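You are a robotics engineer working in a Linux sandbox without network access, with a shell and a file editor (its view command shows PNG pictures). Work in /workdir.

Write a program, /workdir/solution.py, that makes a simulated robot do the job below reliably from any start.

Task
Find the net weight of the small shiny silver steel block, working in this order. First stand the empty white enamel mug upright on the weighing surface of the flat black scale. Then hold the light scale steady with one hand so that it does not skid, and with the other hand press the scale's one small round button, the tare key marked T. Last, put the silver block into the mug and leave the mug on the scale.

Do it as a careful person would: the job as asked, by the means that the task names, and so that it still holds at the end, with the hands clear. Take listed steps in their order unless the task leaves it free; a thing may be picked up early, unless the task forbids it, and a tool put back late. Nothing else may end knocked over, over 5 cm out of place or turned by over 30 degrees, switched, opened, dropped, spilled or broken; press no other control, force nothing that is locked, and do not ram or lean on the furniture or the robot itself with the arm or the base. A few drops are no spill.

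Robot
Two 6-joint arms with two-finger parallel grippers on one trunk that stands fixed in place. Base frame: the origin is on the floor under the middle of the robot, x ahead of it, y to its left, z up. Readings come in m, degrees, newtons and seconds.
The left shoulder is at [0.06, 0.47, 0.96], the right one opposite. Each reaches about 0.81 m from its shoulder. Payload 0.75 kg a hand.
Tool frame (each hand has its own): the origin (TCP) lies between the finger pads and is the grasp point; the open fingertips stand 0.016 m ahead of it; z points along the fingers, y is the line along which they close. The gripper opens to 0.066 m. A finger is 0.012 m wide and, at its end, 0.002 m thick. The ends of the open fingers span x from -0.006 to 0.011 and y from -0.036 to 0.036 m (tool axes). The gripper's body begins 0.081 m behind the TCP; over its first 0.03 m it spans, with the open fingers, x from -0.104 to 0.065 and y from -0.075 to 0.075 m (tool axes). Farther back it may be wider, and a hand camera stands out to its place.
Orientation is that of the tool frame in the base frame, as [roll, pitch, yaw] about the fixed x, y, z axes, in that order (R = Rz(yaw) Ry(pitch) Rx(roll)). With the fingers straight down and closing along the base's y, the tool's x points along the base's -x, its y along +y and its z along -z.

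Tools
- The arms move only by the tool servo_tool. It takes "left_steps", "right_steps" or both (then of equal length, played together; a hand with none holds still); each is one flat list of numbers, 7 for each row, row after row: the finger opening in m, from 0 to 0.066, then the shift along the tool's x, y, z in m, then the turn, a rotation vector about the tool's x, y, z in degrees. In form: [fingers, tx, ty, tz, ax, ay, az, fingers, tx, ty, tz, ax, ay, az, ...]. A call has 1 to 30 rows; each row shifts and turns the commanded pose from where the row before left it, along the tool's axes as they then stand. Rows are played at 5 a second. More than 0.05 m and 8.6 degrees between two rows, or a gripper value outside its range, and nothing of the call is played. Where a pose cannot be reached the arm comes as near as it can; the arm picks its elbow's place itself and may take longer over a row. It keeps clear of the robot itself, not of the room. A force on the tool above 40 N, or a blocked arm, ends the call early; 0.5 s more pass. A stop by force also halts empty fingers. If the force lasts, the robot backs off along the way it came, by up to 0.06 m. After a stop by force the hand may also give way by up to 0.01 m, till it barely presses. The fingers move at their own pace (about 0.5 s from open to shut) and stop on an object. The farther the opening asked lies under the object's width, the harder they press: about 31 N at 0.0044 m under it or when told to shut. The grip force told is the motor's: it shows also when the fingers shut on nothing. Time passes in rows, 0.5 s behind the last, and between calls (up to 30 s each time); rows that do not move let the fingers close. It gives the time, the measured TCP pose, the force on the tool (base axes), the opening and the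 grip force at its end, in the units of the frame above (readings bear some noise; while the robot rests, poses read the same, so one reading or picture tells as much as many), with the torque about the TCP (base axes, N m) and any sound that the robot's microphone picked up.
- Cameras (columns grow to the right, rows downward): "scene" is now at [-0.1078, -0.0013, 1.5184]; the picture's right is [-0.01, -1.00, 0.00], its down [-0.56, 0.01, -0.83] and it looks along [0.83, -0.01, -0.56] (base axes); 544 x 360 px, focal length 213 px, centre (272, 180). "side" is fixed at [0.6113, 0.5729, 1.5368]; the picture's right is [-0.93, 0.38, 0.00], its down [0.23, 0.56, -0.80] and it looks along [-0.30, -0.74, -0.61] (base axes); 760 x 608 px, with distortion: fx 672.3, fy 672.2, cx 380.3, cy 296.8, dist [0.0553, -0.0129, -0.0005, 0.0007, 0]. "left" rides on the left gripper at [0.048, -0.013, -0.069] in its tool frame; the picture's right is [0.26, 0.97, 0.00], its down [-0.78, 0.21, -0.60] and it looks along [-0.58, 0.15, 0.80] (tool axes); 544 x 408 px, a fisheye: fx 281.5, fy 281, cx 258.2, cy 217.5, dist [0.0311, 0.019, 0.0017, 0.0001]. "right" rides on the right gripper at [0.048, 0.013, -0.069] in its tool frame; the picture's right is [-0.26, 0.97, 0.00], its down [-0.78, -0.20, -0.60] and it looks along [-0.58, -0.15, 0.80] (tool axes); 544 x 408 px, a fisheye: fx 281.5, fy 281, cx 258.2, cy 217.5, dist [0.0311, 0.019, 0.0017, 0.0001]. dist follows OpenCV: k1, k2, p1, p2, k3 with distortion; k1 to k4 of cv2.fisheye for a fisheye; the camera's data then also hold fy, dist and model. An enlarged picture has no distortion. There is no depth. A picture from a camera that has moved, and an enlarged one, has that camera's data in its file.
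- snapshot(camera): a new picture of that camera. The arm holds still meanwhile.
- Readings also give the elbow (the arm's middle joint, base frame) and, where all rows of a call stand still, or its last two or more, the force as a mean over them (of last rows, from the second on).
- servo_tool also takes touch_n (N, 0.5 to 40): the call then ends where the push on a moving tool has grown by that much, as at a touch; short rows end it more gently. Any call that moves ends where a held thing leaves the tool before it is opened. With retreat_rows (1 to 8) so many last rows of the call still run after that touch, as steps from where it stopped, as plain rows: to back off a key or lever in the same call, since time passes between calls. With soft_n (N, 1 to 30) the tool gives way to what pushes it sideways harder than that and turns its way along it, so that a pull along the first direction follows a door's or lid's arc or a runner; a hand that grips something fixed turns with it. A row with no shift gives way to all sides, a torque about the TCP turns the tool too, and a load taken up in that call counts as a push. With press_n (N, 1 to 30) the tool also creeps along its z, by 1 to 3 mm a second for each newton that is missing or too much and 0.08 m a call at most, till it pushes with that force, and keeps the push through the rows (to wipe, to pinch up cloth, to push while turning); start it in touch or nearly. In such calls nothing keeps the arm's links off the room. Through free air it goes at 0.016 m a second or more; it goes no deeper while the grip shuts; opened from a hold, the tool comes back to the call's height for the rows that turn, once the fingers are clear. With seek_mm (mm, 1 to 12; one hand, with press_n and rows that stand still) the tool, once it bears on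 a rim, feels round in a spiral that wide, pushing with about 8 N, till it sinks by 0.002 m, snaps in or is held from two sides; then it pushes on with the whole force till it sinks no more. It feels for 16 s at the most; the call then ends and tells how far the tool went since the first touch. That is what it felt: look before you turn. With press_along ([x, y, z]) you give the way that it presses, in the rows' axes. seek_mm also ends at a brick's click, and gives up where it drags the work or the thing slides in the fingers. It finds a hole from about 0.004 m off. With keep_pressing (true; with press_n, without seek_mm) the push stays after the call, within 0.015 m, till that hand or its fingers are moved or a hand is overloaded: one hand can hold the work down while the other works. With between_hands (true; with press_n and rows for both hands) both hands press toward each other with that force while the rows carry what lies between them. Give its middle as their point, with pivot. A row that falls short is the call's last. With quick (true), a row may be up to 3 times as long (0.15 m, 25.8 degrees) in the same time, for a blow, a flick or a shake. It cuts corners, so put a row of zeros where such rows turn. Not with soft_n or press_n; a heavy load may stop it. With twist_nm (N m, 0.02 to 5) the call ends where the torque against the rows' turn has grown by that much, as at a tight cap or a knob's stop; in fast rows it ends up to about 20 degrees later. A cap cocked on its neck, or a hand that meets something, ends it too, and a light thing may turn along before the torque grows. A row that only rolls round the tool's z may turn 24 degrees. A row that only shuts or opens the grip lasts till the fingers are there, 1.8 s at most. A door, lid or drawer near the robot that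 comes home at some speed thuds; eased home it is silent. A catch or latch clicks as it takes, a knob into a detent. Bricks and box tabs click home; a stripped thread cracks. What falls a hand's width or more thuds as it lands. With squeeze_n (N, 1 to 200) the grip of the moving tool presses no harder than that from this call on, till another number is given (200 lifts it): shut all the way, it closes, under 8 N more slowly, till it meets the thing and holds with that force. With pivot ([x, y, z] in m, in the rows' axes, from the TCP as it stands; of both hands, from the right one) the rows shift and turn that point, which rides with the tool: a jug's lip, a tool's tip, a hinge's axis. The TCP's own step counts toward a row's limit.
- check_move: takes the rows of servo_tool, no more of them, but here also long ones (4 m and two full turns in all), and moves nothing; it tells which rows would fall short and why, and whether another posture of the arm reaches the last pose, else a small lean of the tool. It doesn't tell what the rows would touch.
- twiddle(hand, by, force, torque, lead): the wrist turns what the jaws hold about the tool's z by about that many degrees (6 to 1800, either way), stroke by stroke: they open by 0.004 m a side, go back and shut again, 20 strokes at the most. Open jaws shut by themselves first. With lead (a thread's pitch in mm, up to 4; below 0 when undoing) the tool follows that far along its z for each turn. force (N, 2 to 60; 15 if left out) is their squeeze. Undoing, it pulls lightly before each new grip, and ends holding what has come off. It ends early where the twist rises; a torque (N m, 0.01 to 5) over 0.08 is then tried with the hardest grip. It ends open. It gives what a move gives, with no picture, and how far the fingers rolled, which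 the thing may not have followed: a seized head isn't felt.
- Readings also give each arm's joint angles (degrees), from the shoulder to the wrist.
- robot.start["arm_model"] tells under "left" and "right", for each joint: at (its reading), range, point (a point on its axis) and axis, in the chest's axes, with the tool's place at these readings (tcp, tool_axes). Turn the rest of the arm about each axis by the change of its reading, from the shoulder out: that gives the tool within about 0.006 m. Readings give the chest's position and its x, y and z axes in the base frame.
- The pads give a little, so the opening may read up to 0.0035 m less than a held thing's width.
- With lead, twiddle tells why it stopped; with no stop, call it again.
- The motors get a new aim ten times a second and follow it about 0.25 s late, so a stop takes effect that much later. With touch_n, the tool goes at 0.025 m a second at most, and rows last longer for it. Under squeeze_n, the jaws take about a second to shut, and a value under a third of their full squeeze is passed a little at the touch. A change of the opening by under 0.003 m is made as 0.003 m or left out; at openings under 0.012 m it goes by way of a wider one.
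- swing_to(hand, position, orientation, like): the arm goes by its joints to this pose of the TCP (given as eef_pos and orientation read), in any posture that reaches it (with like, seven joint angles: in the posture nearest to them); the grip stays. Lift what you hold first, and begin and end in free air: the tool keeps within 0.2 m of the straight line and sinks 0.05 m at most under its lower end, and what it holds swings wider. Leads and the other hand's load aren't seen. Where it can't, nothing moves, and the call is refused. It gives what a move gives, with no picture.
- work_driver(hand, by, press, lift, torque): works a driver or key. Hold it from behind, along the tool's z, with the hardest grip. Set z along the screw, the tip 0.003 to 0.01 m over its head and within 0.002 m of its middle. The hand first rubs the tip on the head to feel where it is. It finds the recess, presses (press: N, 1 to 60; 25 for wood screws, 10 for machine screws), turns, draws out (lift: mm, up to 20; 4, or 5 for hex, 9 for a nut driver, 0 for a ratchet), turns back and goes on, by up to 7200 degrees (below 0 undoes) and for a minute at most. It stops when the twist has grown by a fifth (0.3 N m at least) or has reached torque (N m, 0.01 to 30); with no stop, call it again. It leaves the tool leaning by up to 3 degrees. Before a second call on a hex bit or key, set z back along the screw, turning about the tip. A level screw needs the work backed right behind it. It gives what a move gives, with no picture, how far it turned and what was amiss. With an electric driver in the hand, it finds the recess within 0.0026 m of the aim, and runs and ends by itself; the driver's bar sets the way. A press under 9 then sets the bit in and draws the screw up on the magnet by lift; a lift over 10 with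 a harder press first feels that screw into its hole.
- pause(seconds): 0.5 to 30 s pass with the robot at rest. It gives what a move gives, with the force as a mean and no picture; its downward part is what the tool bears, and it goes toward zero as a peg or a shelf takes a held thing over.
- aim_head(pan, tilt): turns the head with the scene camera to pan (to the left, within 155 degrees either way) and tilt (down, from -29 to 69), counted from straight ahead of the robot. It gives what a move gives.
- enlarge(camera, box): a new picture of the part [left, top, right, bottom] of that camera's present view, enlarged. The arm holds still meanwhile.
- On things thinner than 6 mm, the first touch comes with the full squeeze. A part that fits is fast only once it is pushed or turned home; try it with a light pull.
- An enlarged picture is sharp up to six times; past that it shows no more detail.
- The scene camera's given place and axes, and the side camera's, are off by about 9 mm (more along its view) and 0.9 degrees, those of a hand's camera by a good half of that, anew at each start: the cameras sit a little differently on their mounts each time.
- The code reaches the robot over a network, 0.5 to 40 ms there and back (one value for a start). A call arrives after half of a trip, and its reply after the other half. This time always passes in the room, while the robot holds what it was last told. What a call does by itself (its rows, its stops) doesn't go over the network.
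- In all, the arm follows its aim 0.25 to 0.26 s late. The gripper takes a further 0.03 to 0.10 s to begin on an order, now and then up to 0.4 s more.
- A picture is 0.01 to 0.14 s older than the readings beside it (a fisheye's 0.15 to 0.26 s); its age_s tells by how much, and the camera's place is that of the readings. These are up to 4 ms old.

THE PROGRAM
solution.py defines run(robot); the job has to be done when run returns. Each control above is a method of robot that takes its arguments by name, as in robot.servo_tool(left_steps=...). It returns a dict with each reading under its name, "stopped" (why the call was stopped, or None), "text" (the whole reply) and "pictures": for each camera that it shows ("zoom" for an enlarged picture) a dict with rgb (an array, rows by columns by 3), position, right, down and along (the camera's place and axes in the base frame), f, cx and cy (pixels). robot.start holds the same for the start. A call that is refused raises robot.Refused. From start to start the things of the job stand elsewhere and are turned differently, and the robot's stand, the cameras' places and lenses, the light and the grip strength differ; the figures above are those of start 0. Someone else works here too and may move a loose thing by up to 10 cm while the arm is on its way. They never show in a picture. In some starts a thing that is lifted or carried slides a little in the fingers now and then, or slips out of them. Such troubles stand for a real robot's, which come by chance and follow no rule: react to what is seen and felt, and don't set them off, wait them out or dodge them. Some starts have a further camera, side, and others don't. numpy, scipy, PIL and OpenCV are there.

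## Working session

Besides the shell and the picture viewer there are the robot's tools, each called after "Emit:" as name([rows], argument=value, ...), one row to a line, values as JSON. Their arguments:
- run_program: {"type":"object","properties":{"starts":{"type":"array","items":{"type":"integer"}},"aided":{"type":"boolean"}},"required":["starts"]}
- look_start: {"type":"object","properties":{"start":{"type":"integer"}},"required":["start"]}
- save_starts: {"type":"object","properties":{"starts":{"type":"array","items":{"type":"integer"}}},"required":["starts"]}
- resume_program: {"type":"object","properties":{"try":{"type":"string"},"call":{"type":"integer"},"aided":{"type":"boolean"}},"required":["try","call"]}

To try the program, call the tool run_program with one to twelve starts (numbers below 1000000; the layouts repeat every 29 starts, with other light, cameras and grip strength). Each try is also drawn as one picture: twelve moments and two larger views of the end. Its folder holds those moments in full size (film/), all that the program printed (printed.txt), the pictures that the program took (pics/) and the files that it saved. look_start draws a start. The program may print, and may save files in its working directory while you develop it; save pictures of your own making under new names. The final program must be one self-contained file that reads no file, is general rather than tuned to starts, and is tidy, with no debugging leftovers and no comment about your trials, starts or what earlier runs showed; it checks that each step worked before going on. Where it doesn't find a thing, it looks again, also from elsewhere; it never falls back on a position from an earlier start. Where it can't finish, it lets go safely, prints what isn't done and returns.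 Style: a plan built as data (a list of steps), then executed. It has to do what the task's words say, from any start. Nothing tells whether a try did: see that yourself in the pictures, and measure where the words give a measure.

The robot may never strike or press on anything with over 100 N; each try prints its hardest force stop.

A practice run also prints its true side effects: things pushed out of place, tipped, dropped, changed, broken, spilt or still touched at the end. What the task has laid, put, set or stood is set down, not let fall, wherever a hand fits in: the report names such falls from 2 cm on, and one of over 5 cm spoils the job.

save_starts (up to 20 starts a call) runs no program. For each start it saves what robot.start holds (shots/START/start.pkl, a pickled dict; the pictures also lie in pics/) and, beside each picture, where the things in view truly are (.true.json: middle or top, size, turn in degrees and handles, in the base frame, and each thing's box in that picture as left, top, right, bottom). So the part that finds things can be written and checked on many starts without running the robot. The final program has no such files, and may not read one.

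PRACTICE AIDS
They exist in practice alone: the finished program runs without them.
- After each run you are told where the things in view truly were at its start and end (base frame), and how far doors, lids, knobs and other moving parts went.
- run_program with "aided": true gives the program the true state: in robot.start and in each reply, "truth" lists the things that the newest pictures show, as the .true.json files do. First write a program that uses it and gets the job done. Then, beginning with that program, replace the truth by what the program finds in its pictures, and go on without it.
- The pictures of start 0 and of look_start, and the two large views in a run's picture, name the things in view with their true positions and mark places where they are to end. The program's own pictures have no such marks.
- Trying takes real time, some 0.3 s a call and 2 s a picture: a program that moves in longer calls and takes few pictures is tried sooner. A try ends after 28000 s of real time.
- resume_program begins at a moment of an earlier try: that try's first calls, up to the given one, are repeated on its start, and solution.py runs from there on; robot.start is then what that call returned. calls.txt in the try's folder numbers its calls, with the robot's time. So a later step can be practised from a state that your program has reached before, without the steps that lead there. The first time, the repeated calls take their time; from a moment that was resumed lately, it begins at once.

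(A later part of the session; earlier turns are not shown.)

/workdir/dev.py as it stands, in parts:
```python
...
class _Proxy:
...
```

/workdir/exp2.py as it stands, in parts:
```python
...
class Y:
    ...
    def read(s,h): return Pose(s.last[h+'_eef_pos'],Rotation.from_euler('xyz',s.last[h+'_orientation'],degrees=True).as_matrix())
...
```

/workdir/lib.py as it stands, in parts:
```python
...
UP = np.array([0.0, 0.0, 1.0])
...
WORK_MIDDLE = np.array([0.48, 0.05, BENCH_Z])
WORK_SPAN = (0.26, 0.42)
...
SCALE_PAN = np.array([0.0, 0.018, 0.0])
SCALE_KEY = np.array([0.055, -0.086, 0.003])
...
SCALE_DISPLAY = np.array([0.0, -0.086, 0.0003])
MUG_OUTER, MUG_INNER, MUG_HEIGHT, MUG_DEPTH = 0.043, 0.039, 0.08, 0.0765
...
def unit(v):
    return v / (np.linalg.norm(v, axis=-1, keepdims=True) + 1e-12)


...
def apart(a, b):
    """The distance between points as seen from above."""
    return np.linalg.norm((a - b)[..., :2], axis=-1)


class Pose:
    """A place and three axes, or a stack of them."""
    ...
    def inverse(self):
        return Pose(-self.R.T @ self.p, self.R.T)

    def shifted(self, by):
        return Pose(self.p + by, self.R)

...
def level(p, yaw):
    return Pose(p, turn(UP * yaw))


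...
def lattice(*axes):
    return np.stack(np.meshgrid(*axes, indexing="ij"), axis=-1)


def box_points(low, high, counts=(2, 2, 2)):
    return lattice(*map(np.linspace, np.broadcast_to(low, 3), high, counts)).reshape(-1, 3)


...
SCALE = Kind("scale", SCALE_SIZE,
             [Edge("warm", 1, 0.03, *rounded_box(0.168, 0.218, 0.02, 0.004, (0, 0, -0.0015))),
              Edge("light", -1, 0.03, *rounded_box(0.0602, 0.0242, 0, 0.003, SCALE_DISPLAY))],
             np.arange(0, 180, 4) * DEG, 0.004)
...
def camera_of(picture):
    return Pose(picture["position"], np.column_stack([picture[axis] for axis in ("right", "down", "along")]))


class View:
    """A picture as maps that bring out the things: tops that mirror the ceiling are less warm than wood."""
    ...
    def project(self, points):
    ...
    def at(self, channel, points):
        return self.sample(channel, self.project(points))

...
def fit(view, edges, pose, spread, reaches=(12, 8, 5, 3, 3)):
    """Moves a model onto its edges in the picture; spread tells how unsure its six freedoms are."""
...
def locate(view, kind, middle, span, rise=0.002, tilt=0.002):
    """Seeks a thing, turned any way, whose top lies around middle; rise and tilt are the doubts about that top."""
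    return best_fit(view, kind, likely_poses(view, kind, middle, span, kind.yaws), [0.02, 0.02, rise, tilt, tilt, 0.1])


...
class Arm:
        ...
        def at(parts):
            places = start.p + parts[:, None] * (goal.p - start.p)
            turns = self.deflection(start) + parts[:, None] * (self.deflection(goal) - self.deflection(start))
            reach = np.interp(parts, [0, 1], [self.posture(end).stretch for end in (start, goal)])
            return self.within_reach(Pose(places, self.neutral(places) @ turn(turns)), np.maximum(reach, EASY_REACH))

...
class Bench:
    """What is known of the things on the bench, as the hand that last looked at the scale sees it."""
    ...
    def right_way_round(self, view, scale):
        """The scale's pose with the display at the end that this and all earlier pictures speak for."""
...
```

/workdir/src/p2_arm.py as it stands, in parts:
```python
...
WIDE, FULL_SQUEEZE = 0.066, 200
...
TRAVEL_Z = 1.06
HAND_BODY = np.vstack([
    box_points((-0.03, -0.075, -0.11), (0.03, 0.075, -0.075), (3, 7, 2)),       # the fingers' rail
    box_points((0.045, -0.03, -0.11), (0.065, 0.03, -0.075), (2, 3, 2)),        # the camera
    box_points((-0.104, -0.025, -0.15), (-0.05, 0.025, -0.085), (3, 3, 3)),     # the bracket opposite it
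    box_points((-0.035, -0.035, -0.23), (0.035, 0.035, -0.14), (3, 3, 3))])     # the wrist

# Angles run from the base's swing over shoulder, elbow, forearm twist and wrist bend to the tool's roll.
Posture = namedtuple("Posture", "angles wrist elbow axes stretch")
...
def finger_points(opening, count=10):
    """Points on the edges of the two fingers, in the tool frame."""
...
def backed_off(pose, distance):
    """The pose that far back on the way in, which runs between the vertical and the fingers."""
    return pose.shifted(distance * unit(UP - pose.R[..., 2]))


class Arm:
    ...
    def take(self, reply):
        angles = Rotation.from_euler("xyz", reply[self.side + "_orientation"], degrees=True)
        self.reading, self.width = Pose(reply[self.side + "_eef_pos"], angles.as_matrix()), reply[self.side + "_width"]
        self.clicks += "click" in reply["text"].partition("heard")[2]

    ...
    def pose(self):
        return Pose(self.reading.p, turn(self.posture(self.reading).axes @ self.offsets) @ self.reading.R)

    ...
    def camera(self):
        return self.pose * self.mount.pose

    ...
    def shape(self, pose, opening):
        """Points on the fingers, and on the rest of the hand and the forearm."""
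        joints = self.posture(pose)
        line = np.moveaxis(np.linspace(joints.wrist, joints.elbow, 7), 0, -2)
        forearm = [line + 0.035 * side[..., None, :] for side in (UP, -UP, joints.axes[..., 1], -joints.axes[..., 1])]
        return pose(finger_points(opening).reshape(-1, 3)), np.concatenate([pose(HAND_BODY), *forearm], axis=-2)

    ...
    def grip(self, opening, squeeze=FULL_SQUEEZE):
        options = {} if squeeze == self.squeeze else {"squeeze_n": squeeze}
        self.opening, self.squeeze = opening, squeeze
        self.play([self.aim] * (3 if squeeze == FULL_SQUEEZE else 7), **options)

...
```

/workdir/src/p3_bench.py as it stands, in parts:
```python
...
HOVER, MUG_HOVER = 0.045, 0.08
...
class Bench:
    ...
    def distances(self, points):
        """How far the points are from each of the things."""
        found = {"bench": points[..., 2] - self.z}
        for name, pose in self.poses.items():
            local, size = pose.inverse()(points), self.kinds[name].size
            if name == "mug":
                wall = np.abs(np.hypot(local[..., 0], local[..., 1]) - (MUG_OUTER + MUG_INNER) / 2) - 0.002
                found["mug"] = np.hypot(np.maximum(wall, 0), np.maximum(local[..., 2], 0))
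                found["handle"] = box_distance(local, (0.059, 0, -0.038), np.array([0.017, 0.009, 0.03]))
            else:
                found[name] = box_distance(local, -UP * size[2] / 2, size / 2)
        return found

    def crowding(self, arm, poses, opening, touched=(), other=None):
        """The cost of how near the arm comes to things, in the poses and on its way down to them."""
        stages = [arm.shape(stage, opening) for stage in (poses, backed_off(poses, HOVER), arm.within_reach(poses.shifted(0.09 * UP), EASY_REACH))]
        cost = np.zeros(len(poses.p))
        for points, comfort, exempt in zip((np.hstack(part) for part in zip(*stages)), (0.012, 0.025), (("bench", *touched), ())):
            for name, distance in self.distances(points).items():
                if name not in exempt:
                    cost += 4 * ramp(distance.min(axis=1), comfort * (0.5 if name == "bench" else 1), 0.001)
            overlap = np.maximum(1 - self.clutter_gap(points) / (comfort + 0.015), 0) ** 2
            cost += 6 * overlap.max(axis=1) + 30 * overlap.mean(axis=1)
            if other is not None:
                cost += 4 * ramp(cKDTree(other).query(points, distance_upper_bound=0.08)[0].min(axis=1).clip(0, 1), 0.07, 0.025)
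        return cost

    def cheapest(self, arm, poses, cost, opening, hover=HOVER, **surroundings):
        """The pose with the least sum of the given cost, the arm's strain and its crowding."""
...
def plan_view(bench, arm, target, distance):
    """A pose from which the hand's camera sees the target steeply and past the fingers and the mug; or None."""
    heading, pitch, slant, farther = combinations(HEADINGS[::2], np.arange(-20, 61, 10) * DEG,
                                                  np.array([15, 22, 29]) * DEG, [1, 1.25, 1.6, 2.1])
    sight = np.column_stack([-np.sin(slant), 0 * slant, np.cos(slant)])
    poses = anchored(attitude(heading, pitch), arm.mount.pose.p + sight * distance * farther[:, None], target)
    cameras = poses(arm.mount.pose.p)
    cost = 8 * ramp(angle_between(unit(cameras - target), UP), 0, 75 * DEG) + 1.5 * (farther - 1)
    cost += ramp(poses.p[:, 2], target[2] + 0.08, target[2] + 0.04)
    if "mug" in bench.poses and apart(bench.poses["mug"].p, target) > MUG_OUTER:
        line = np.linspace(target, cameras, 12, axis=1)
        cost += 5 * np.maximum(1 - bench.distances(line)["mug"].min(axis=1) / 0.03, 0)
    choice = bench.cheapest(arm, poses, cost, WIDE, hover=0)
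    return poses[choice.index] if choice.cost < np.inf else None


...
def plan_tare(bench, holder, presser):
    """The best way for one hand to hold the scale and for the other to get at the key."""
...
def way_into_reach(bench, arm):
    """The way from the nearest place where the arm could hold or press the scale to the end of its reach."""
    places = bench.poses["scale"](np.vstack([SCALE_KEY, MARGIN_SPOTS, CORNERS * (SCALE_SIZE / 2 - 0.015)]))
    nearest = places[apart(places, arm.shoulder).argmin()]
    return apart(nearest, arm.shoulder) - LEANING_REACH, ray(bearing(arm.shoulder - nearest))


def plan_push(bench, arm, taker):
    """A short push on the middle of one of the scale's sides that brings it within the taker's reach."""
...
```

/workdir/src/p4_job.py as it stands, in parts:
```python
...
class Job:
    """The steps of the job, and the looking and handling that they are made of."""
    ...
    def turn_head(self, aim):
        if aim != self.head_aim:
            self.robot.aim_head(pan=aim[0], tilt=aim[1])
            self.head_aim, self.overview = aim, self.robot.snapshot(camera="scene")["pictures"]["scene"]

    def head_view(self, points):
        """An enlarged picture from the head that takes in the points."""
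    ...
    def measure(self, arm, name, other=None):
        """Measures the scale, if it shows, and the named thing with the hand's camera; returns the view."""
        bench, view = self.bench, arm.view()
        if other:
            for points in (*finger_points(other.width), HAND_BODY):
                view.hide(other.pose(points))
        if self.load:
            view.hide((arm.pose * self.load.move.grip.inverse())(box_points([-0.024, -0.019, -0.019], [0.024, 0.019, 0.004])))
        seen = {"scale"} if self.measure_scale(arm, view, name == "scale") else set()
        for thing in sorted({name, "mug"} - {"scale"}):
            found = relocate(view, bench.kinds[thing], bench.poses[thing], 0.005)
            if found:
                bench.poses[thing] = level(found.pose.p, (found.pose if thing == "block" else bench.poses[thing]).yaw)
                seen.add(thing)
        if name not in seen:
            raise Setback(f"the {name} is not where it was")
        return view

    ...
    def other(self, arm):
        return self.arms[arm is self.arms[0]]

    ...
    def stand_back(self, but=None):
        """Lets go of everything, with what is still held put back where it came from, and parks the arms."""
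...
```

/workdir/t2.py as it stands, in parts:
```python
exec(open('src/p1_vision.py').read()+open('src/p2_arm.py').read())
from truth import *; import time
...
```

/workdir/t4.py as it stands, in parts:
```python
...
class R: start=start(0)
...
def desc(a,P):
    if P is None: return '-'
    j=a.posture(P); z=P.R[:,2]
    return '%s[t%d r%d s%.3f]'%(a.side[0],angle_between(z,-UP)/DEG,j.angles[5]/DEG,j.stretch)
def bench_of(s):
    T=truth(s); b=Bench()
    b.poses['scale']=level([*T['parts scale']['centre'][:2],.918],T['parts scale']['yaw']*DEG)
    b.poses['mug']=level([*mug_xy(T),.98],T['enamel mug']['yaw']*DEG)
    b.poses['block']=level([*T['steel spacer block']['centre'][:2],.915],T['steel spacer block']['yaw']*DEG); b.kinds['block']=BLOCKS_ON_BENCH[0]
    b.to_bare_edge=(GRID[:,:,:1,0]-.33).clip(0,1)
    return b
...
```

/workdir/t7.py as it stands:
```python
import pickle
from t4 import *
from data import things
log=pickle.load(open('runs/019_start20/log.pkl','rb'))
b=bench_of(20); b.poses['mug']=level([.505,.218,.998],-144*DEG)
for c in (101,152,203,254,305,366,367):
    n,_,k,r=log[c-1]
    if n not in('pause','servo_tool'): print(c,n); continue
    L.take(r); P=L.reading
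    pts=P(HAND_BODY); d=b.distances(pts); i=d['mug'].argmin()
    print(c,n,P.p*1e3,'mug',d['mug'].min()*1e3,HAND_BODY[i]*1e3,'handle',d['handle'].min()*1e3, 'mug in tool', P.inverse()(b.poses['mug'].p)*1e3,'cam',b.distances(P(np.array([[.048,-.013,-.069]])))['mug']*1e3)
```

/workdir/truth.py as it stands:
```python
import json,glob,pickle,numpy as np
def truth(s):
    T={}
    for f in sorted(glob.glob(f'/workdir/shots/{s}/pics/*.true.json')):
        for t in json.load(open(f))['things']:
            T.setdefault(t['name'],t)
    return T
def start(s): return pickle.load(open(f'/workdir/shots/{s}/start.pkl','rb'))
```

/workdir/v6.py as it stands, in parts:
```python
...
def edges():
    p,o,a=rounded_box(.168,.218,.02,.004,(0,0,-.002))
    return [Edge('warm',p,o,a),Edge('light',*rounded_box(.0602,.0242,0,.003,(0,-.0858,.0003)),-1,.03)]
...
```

```bash
cd /workdir && python3 - <<'E'
p='src/p3_bench.py'; s=open(p).read()
s=s.replace('''                wall = np.abs(np.hypot(local[..., 0], local[..., 1]) - (MUG_OUTER + MUG_INNER) / 2) - 0.002
                found["mug"] = np.hypot(np.maximum(wall, 0), np.maximum(local[..., 2], 0))
''','''                found["mug"] = np.hypot(np.maximum(apart(local, 0) - MUG_OUTER, 0), np.maximum(local[..., 2], 0))
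''')
s=s.replace('''    def crowding(self''','''    def blindness(self, cameras, target):
        """The cost of the mug standing between each camera and the target."""
        if "mug" not in self.poses or apart(self.poses["mug"].p, target) < MUG_OUTER:
            return 0
        return 5 * np.maximum(1 - self.distances(np.linspace(target, cameras, 12))["mug"].min(axis=0) / 0.03, 0)

    def crowding(self''')
i=s.index('    if "mug" in bench.poses and apart(bench.poses["mug"].p, target)'); j=s.index('    choice = bench.cheapest(arm, poses, cost, WIDE, hover=0)')
s=s[:i]+'    cost += bench.blindness(cameras, target)\n'+s[j:]
open(p,'w').write(s)
p='src/p2_arm.py'; s=open(p).read()
s=s.replace('''    box_points((-0.03, -0.075, -0.11), (0.03, 0.075, -0.075), (3, 7, 2)),       # the fingers' rail
    box_points((0.045, -0.03, -0.11), (0.065, 0.03, -0.075), (2, 3, 2)),        # the camera''','''    box_points((-0.03, -0.075, -0.11), (0.03, 0.075, -0.075), (3, 9, 2)),       # the fingers' rail
    box_points((0.045, -0.03, -0.11), (0.065, 0.03, -0.075), (2, 4, 3)),        # the camera''')
open(p,'w').write(s)
E
cat > t8.py <<'E'
from t4 import *
def clear(b,a,P,op):
    o=[]
    for Q in (P,backed_off(P,HOVER)):
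        d=b.distances(a.shape(Q,op)[1]); o.append('%d'%(1e3*min(d['mug'].min(),d['handle'].min())))
    return '/'.join(o)
for s in map(int,sys.argv[1:]):
    b=bench_of(s); lack,_=way_into_reach(b,Rt)
    if lack>0:
        p=plan_push(b,L,Rt); S=b.poses['scale']; b.poses['scale']=S.shifted(S.R@unit(p.way)*np.clip(np.linalg.norm(p.way)-.016,0,.04))
    S=b.poses['scale']
    for off in [(0,0),(0,.018),(.013,.013),(-.013,.013),(-.018,0)]:
        b.poses['mug']=level(S(SCALE_PAN+[*off,.08]),S.yaw+np.pi/2)
        out=[s,off]
        for p in((L,Rt),(Rt,L)):
            t=plan_tare(b,*p)
            if t.cost<np.inf: out+=['| %.1f'%t.cost,('PINCH' if t.pinched else 'top'),desc(t.holder,S*t.hold),clear(b,t.holder,S*t.hold,.03),desc(t.presser,S*t.press),clear(b,t.presser,S*t.press,.03),'blind %.1f'%b.blindness(backed_off(S*t.press,HOVER)(t.presser.mount.pose.p)[None],S(SCALE_KEY))[0]]
        print(*out)
E
(python3 t8.py 20 5 1 > /tmp/a1 & python3 t8.py 6 28 2 > /tmp/a2; wait); cat /tmp/a1 /tmp/a2
```

```text
20 (0, 0) | 18.9 PINCH r[t47 r-3 s0.538] 107/146 l[t19 r-28 s0.586] 1/34 blind 0.0
20 (0, 0.018) | 13.7 top r[t50 r52 s0.561] 104/131 l[t19 r18 s0.582] 5/33 blind 0.5
20 (0.013, 0.013) | 18.9 PINCH r[t47 r-3 s0.538] 122/160 l[t19 r-28 s0.586] 1/41 blind 0.0
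20 (-0.013, 0.013) | 10.5 top r[t50 r-18 s0.553] 108/146 l[t40 r59 s0.581] 1/7 blind 0.3
20 (-0.018, 0) | 18.0 PINCH r[t47 r-3 s0.538] 97/138 l[t19 r-28 s0.586] 4/33 blind 0.0
5 (0, 0) | 15.1 top r[t59 r0 s0.578] 137/175 l[t15 r-108 s0.587] 14/43 blind 0.0
5 (0, 0.018) | 12.8 top r[t59 r0 s0.578] 151/190 l[t20 r4 s0.576] 10/34 blind 0.0
5 (0.013, 0.013) | 13.6 top r[t59 r0 s0.578] 153/192 l[t15 r-97 s0.586] 14/42 blind 0.0
5 (-0.013, 0.013) | 11.1 top r[t59 r0 s0.578] 142/179 l[t24 r-6 s0.564] 1/23 blind 0.0
5 (-0.018, 0) | 15.0 top r[t59 r0 s0.578] 130/166 l[t20 r-7 s0.576] 4/33 blind 0.0
1 (0, 0) | 6.8 PINCH l[t15 r60 s0.459] 31/74 r[t52 r39 s0.568] 78/115 blind 0.0
1 (0, 0.018) | 6.8 PINCH l[t15 r60 s0.459] 27/67 r[t52 r39 s0.568] 95/130 blind 0.0 | 21.9 PINCH r[t48 r57 s0.564] 123/161 l[t20 r40 s0.586] 2/33 blind 0.0
1 (0.013, 0.013) | 6.8 PINCH l[t15 r60 s0.459] 32/74 r[t52 r39 s0.568] 91/127 blind 0.0
1 (-0.013, 0.013) | 6.8 PINCH l[t15 r60 s0.459] 26/64 r[t52 r39 s0.568] 91/125 blind 0.0 | 16.5 PINCH r[t48 r57 s0.564] 113/152 l[t24 r7 s0.572] 1/23 blind 0.0
1 (-0.018, 0) | 6.8 PINCH l[t15 r60 s0.459] 27/67 r[t52 r39 s0.568] 79/113 blind 0.0
6 (0, 0) | 14.4 PINCH r[t55 r42 s0.570] 123/162 l[t20 r-11 s0.574] 1/34 blind 0.0
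6 (0, 0.018) | 12.1 PINCH r[t55 r42 s0.570] 135/173 l[t20 r0 s0.573] 10/34 blind 0.0
6 (0.013, 0.013) | 12.8 PINCH r[t55 r42 s0.570] 140/177 l[t15 r-100 s0.583] 14/42 blind 0.0
6 (-0.013, 0.013) | 11.7 PINCH r[t55 r42 s0.570] 125/163 l[t24 r-9 s0.560] 1/23 blind 0.0
6 (-0.018, 0) | 13.5 PINCH r[t55 r42 s0.570] 113/153 l[t20 r-11 s0.574] 4/33 blind 0.0
28 (0, 0) | 13.8 top r[t59 r17 s0.576] 136/173 l[t15 r-113 s0.587] 14/43 blind 0.0
28 (0, 0.018) | 11.0 top r[t59 r17 s0.576] 148/187 l[t20 r-1 s0.574] 10/34 blind 0.0
28 (0.013, 0.013) | 11.7 top r[t59 r17 s0.576] 152/191 l[t31 r-98 s0.529] 6/21 blind 0.0
28 (-0.013, 0.013) | 10.2 top r[t59 r17 s0.576] 138/175 l[t24 r-12 s0.560] 1/23 blind 0.0
28 (-0.018, 0) | 12.9 top r[t59 r17 s0.576] 126/162 l[t20 r-13 s0.575] 4/33 blind 0.0
2 (0, 0) | 6.2 PINCH l[t16 r-2 s0.480] 31/74 r[t46 r30 s0.562] 32/63 blind 0.0
2 (0, 0.018) | 6.2 PINCH l[t16 r-2 s0.480] 27/67 r[t46 r30 s0.562] 49/76 blind 0.0
2 (0.013, 0.013) | 6.2 PINCH l[t16 r-2 s0.480] 32/74 r[t46 r30 s0.562] 49/78 blind 0.0
2 (-0.013, 0.013) | 6.2 PINCH l[t16 r-2 s0.480] 26/64 r[t46 r30 s0.562] 40/69 blind 0.0
2 (-0.018, 0) | 6.2 PINCH l[t16 r-2 s0.480] 27/67 r[t46 r30 s0.562] 27/58 blind 0.0
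```

```bash
cd /workdir && python3 - <<'E'
import cv2,numpy as np
from t4 import *
st=start(0)
out=[]
for cam,box in (('side',(330,20,640,350)),('scene',(140,90,400,270))):
    pic=st['pictures'][cam]; k=3 if cam=='scene' else 1.8
    im=((pic['rgb']/255)**.5*255).astype('uint8')[box[1]:box[3],box[0]:box[2]]; im=cv2.resize(im,None,fx=k,fy=k,interpolation=cv2.INTER_CUBIC)
    v=View(pic,camera_of(pic))
    for a in (L,Rt):
        for u in (v.project(a.reading(HAND_BODY[54:78]))-box[:2])*k: cv2.circle(im,tuple(map(int,u)),2,(255,0,0),-1)
        for u in (v.project(a.reading(HAND_BODY[:54]))-box[:2])*k: cv2.circle(im,tuple(map(int,u)),1,(0,255,0),-1)
    out.append(im)
H=max(o.shape[0] for o in out)
cv2.imwrite('/tmp/b.png',np.hstack([np.pad(o,((0,H-o.shape[0]),(0,0),(0,0))) for o in out])[:,:,::-1])
print(st.keys()); print({k:v for k,v in st['arm_model']['left'].items()} if isinstance(st['arm_model']['left'],dict) else '')
E
```

```text
dict_keys(['stopped', 'text', 't', 'left_eef_pos', 'left_orientation', 'left_wrist_force', 'left_torque', 'left_width', 'left_gripper_force', 'left_joint angles', 'left_elbow', 'right_eef_pos', 'right_orientation', 'right_wrist_force', 'right_torque', 'right_width', 'right_gripper_force', 'right_joint angles', 'right_elbow', 'chest position', 'chest axes', 'head pan, tilt', 'pictures', 'arm_model'])
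{'at': [49.99, 11.46, 0.0, 54.23, 0.03, 115.03, 49.88], 'range': [[-175.0, 175.0], [-104.0, 70.0], [0.0, 0.0], [2.0, 178.0], [-175.0, 175.0], [-105.0, 126.0], [-175.0, 175.0]], 'point': [[0.06, 0.47, -0.048], [0.06, 0.47, 0.0], [0.06, 0.47, 0.0], [0.1359, 0.3796, 0.2822], [0.253, 0.24, 0.3645], [0.3116, 0.1702, 0.4057], [0.3107, 0.1712, 0.301]], 'axis': [[0.0, 0.0, -1.0], [0.7659, 0.6429, 0.0], [0.0, 0.0, 0.0], [0.7659, 0.6429, 0.0], [-0.5859, 0.698, -0.4117], [0.766, 0.6428, -0.0004], [0.0084, -0.0094, 0.9999]], 'slides': [False, False, False, False, False, False, False], 'tcp': [0.31, 0.1721, 0.206], 'tool_axes': [[-1.0, 0.0013, 0.0076], [0.0014, 1.0, 0.0094], [-0.0076, 0.0094, -0.9999]]}
```

View /tmp/b.png

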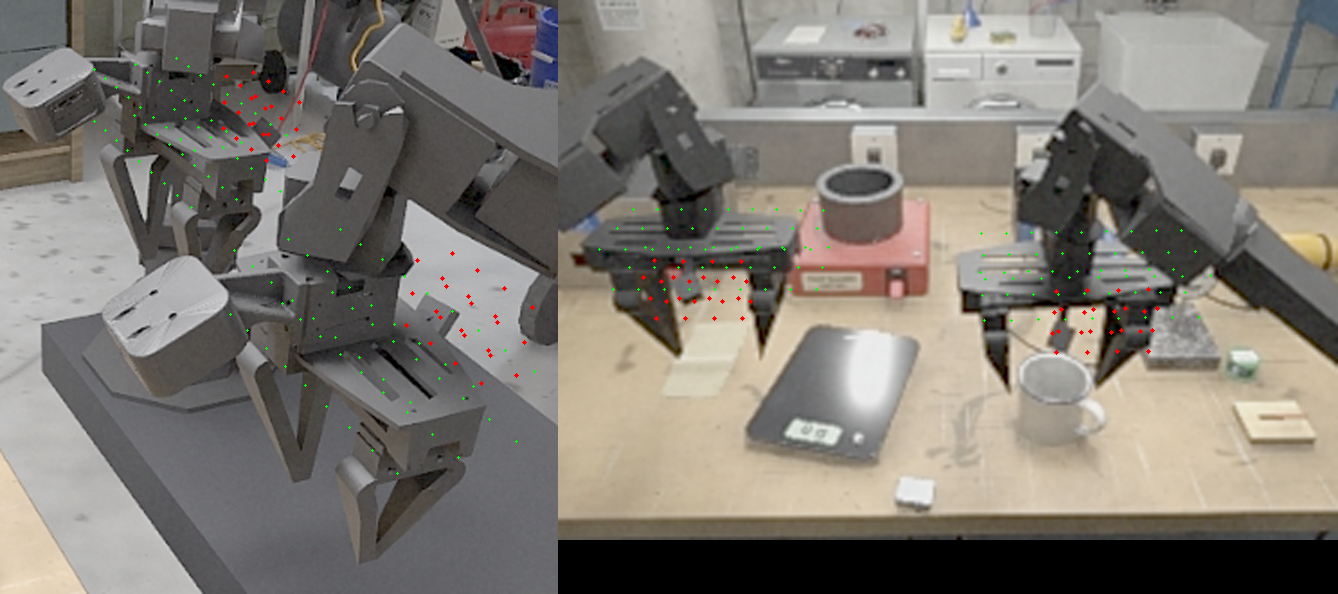

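```bash
cd /workdir && cat > e10.py <<'E'
def _exp(robot):
    job = Job(robot); job.stand_back(); L, R = job.arms
    job.turn_head((15, 35)); head = np.array(job.overview['position'])
    c = np.array([.30, .16, 1.22]); v = unit(c - head); z = unit(np.cross(v, UP)); w = np.cross(z, v)
    for x in (v, w, -v, -w):
        P = Pose(c + .05 * z, np.column_stack([x, np.cross(z, x), z]))
        try: L.take(robot.swing_to(hand='left', position=P.p.tolist(), orientation=Rotation.from_matrix(P.R).as_euler('xyz', degrees=True).tolist()))
        except robot.Refused: continue
        L.aim = P
        for o in (0.,):
            L.grip(o)
            job.head_view(L.reading(box_points([-.11, -.09, -.15], [.11, .09, .03])))
            _LOG[-1][3]['hand'] = (L.reading.p, L.reading.R, L.width, L.mount.pose.p)
def run(robot):
    try: _exp(_Proxy(robot))
    finally: _pk.dump(_LOG, open('log.pkl', 'wb'))
E
./mk dev e10.py
```

```text
1393 lib.py
```

Emit:
run_program(starts=[0], aided=true)

```text
start 0: the program ran to its end; ended at 21 s after 16 calls; force stops 0; side effects: none; picture: runs/020_start0/film.png
truly, at the start (base frame, m): enamel mug middle [0.449, -0.153, 0.94], turned -136.0 degrees; parts scale pan top [0.532, 0.12, 0.918], turned -103.0 degrees; parts scale middle [0.515, 0.124, 0.909], turned -103.0 degrees; parts scale tare button middle [0.419, 0.09, 0.919], slid to -0.0 (shut 0.0, open 0.002); steel spacer block middle [0.351, 0.02, 0.907], turned -100.0 degrees; finishing rag middle [0.583, 0.314, 0.902], its own corners [[0.663, 0.279, 0.901], [0.659, 0.279, 0.903], [0.51, 0.281, 0.901], [0.507, 0.284, 0.901]], 55% lying open; powder coated bracket middle [0.39, 0.5, 0.917], turned 100.0 degrees; dial gauge plunger middle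 [0.6, -0.34, 1.054], slid to -0.0 (shut 0.0, open 0.03)
truly, at the end (base frame, m): enamel mug middle [0.449, -0.153, 0.94], turned -136.0 degrees; parts scale pan top [0.532, 0.12, 0.918], turned -103.0 degrees; parts scale middle [0.515, 0.124, 0.909], turned -103.0 degrees; parts scale tare button middle [0.419, 0.09, 0.919], slid to -0.0 (shut 0.0, open 0.002); steel spacer block middle [0.351, 0.02, 0.907], turned -100.0 degrees; tinned lug on a board middle [0.45, -0.42, 0.911], turned -90.0 degrees; wire splice with sleeve middle [0.45, -0.6, 0.907], turned 100.0 degrees; dial gauge plunger middle [0.6, -0.34, 1.054], slid to -0.0 (shut 0.0, open 0.03); solder spool middle [0.55, -0.452, 0.914], turned -90.0 degrees; dial gauge stand middle [0.613, -0.34, 0.995], turned -90.0 degrees
truly, parts that move: parts scale tare button slides from 0 (shut) to 2 (open) mm: -0 at the start, -0 to -0 on the way, -0 at the end; dial gauge plunger slides from 0 (shut) to 30 (open) mm: -0 at the start, -0 to -0 on the way, -0 at the end
```

```bash
cd /workdir && cat > t9.py <<'E'
import pickle,cv2
from t4 import *
log=pickle.load(open('runs/020_start0/log.pkl','rb')); out=[]
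for n,_,k,r in log:
    if 'hand' in r:
        p,R,w,m=r['hand']; P=Pose(p,R); pic=r['pictures']['zoom']; v=View(pic,camera_of(pic))
        view=unit(p-v.camera.p)@R; ax=1 if abs(view[0])>abs(view[1]) else 0
        a=np.arange(-.12,.1,.0004); zz=np.arange(-.17,.04,.0004)
        G=np.zeros((len(zz),len(a),3)); G[...,ax]=a[None]; G[...,2]=zz[:,None]
        u=v.project(P(G.reshape(-1,3))).reshape(len(zz),len(a),2).astype('f4')-.5
        im=cv2.remap(((pic['rgb']/255)**.55*255).astype('uint8'),u[...,0],u[...,1],cv2.INTER_CUBIC)
        for g in np.arange(-.12,.1,.02):
            x=int((g+.12)/.0004); im[:,x]=im[:,x]*.5+[0,120,0]; cv2.putText(im,'%d'%round(g*1e3),(x,12),0,.4,(255,255,0))
        for g in np.arange(-.16,.04,.02):
            y=int((g+.17)/.0004); im[y]=im[y]*.5+[0,120,0]; cv2.putText(im,'%d'%round(g*1e3),(0,y),0,.4,(255,255,0))
        out.append(im); print('xy'[ax],view,m*1e3)
while len(out)%2: out.append(out[0]*0)
cv2.imwrite('/tmp/b.png',np.vstack([np.hstack(out[i:i+2]) for i in range(0,len(out),2)])[:,:,::-1])
E
python3 t9.py
```

```text
y [ 1.  -0.   0.1] [ 59.   -7.7 -73.6]
x [-0.  -1.   0.1] [ 59.   -7.7 -73.6]
y [-1.   0.   0.1] [ 59.   -7.7 -73.6]
x [0.  1.  0.1] [ 59.   -7.7 -73.6]
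```

View /tmp/b.png

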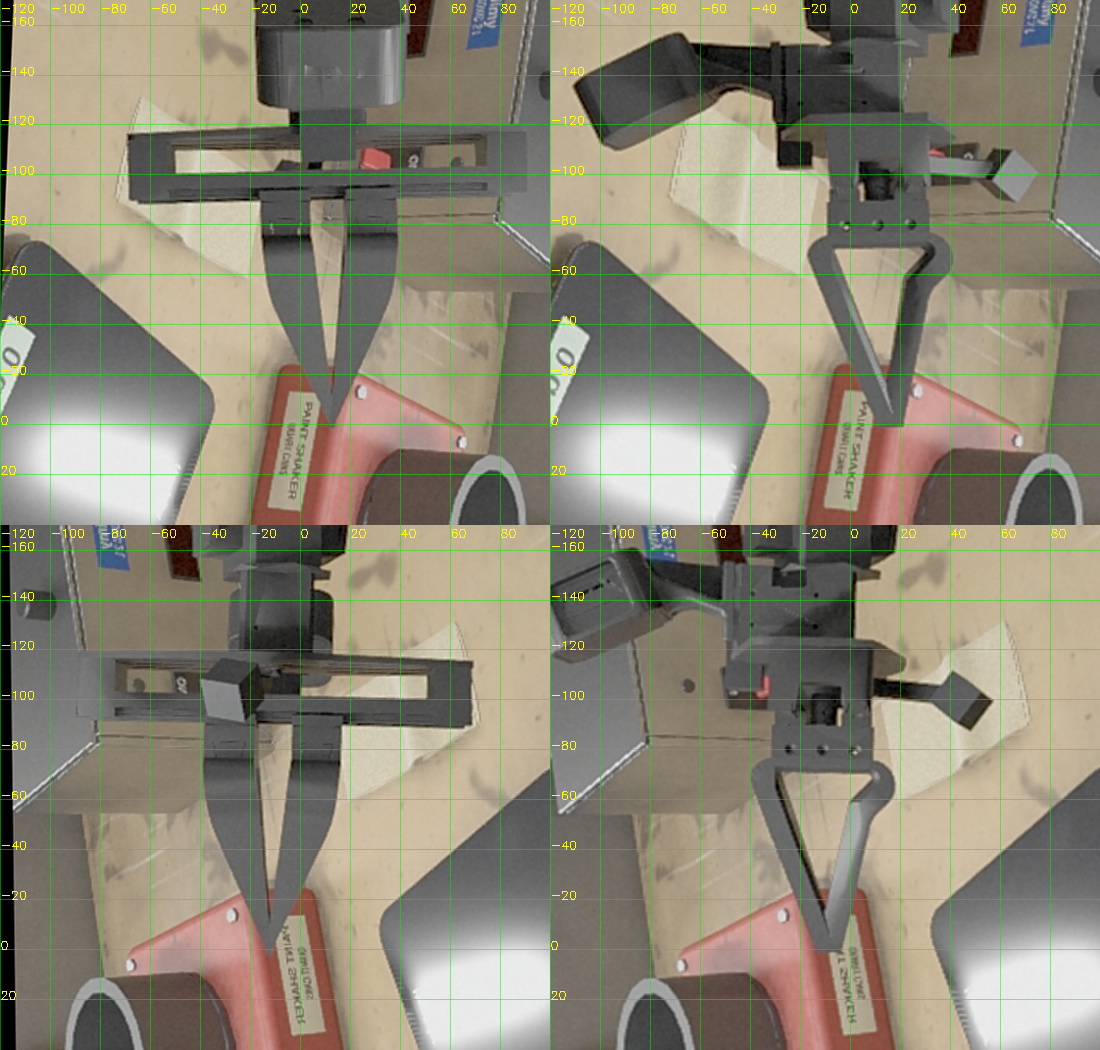

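```bash
cd /workdir && python3 - <<'E'
p='src/p2_arm.py'; s=open(p).read()
i=s.index('HAND_BODY = '); j=s.index('# Angles run')
s=s[:i]+'''RIGHT_HAND = np.vstack([
    box_points((-0.019, -0.075, -0.102), (0.019, 0.075, -0.075), (2, 9, 2)),     # the fingers' rail
    box_points((0.044, 0.005, -0.094), (0.064, 0.025, -0.075)),                  # the camera
    box_points((-0.112, -0.025, -0.14), (-0.035, 0.025, -0.092), (4, 3, 2)),     # the bracket opposite it
    box_points((-0.035, -0.035, -0.23), (0.035, 0.035, -0.11), (3, 3, 4))])      # the wrist
HAND_BODIES = {"left": RIGHT_HAND * [1, -1, 1], "right": RIGHT_HAND}

'''+s[j:]
s=s.replace("np.concatenate([pose(HAND_BODY), *forearm]","np.concatenate([pose(HAND_BODIES[self.side]), *forearm]")
open(p,'w').write(s)
p='src/p4_job.py'; s=open(p).read()
s=s.replace("(*finger_points(other.width), HAND_BODY)","(*finger_points(other.width), HAND_BODIES[other.side])")
open(p,'w').write(s)
E
sed -i 's/HAND_BODY/HAND_BODIES["left"]/g' t7.py; python3 t7.py | tail -1
sed -i 's/for off in .*/for off in [(0,0),(0,.018),(.018,.018),(-.013,.013),(0,.026)]:/' t8.py
(python3 t8.py 20 5  > /tmp/a1 & python3 t8.py 6 28 > /tmp/a2; wait); cat /tmp/a1 /tmp/a2
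```

```text
367 pause [569.6 141.8 984.4] mug 1.1527709778888553 [ 64.  -5. -75.] handle 41.25062087209092 mug in tool [ 58.4 -47.2 -67.2] cam [7.3]
20 (0, 0) | 7.4 top r[t50 r52 s0.561] 102/127 l[t24 r-17 s0.564] 9/29 blind 1.0
20 (0, 0.018) | 5.8 top r[t50 r-18 s0.553] 123/162 l[t31 r-16 s0.564] 8/13 blind 0.0
20 (0.018, 0.018) | 7.1 top r[t50 r52 s0.561] 126/150 l[t24 r-4 s0.570] 13/29 blind 0.0
20 (-0.013, 0.013) | 5.6 top r[t50 r-18 s0.553] 115/150 l[t31 r-16 s0.564] 9/26 blind 0.0
20 (0, 0.026) | 5.8 top r[t50 r-18 s0.553] 128/168 l[t31 r-16 s0.564] 8/13 blind 0.0
5 (0, 0) | 9.2 top r[t59 r0 s0.578] 145/178 l[t24 r4 s0.572] 9/29 blind 1.0
5 (0, 0.018) | 8.4 top r[t59 r0 s0.578] 158/194 l[t30 r20 s0.541] 18/28 blind 0.0
5 (0.018, 0.018) | 7.9 top r[t59 r0 s0.578] 166/203 l[t30 r34 s0.547] 13/22 blind 1.3
5 (-0.013, 0.013) | 7.7 top r[t59 r0 s0.578] 149/183 l[t24 r4 s0.572] 19/35 blind 0.0
5 (0, 0.026) | 8.0 top r[t59 r0 s0.578] 164/201 l[t30 r34 s0.547] 13/21 blind 0.9
6 (0, 0) | 8.6 top r[t59 r-43 s0.570] 139/172 l[t24 r2 s0.567] 9/29 blind 1.0
6 (0, 0.018) | 7.9 top r[t59 r-43 s0.570] 154/189 l[t24 r12 s0.577] 15/34 blind 0.0
6 (0.018, 0.018) | 8.3 top r[t59 r-43 s0.570] 159/195 l[t24 r12 s0.577] 13/29 blind 0.0
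6 (-0.013, 0.013) | 7.0 top r[t59 r-43 s0.570] 146/179 l[t24 r2 s0.567] 19/35 blind 0.0
6 (0, 0.026) | 7.4 top r[t59 r-43 s0.570] 160/196 l[t24 r12 s0.577] 22/38 blind 0.0
28 (0, 0) | 8.0 top r[t59 r17 s0.576] 143/177 l[t24 r0 s0.567] 9/29 blind 1.0
28 (0, 0.018) | 7.3 top r[t59 r17 s0.576] 155/190 l[t30 r13 s0.538] 18/28 blind 0.0
28 (0.018, 0.018) | 7.1 top r[t59 r17 s0.576] 165/202 l[t30 r28 s0.543] 13/22 blind 1.3
28 (-0.013, 0.013) | 6.5 top r[t59 r17 s0.576] 145/178 l[t24 r0 s0.567] 19/35 blind 0.0
28 (0, 0.026) | 7.2 top r[t59 r17 s0.576] 161/196 l[t30 r13 s0.538] 19/34 blind 0.0
```

```bash
cd /workdir && cat > o5.py <<'E'
import pickle,cv2,sys
exec(open('lib.py').read())
np.set_printoptions(precision=2,suppress=True,linewidth=170)
log=pickle.load(open('runs/019_start5/log.pkl','rb')); out=[]
for a,b in((140,144),(204,213)):
    pic=log[a-1][3]['pictures']['zoom']; v=View(pic,camera_of(pic))
    f=locate(v,SCALE,WORK_MIDDLE+UP*.018,WORK_SPAN,rise=.015,tilt=.012); S=Bench().right_way_round(v,f.pose)
    pic=log[b-1][3]['pictures']['zoom']; v=View(pic,camera_of(pic))
    fr=fit(v,SCALE.edges[1:],S,[0.003,0.003,0.001,0.005,0.005,0.02],(8,5,3)); print(fr.share,fr.count,(S.inverse()*fr.pose)(SCALE_DISPLAY)*1e3)
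    for P in(S,fr.pose):
        G=lattice(np.arange(.02,-.02,-.0002),np.arange(-.04,.04,.0002),[0])[:,:,0][...,[1,0,2]]+SCALE_DISPLAY
        im=v.at('light',P(G.reshape(-1,3)).reshape(G.shape)); out.append(np.clip((im-.5)*2*255,0,255).astype('uint8'))
cv2.imwrite('/tmp/b.png',np.vstack([np.hstack(out[:2]),np.hstack(out[2:])]))
E
python3 o5.py
```

```text
0.4642857142857143 26 [  1.15 -85.14   0.52]
0.4642857142857143 26 [  1.15 -85.26   0.52]
```

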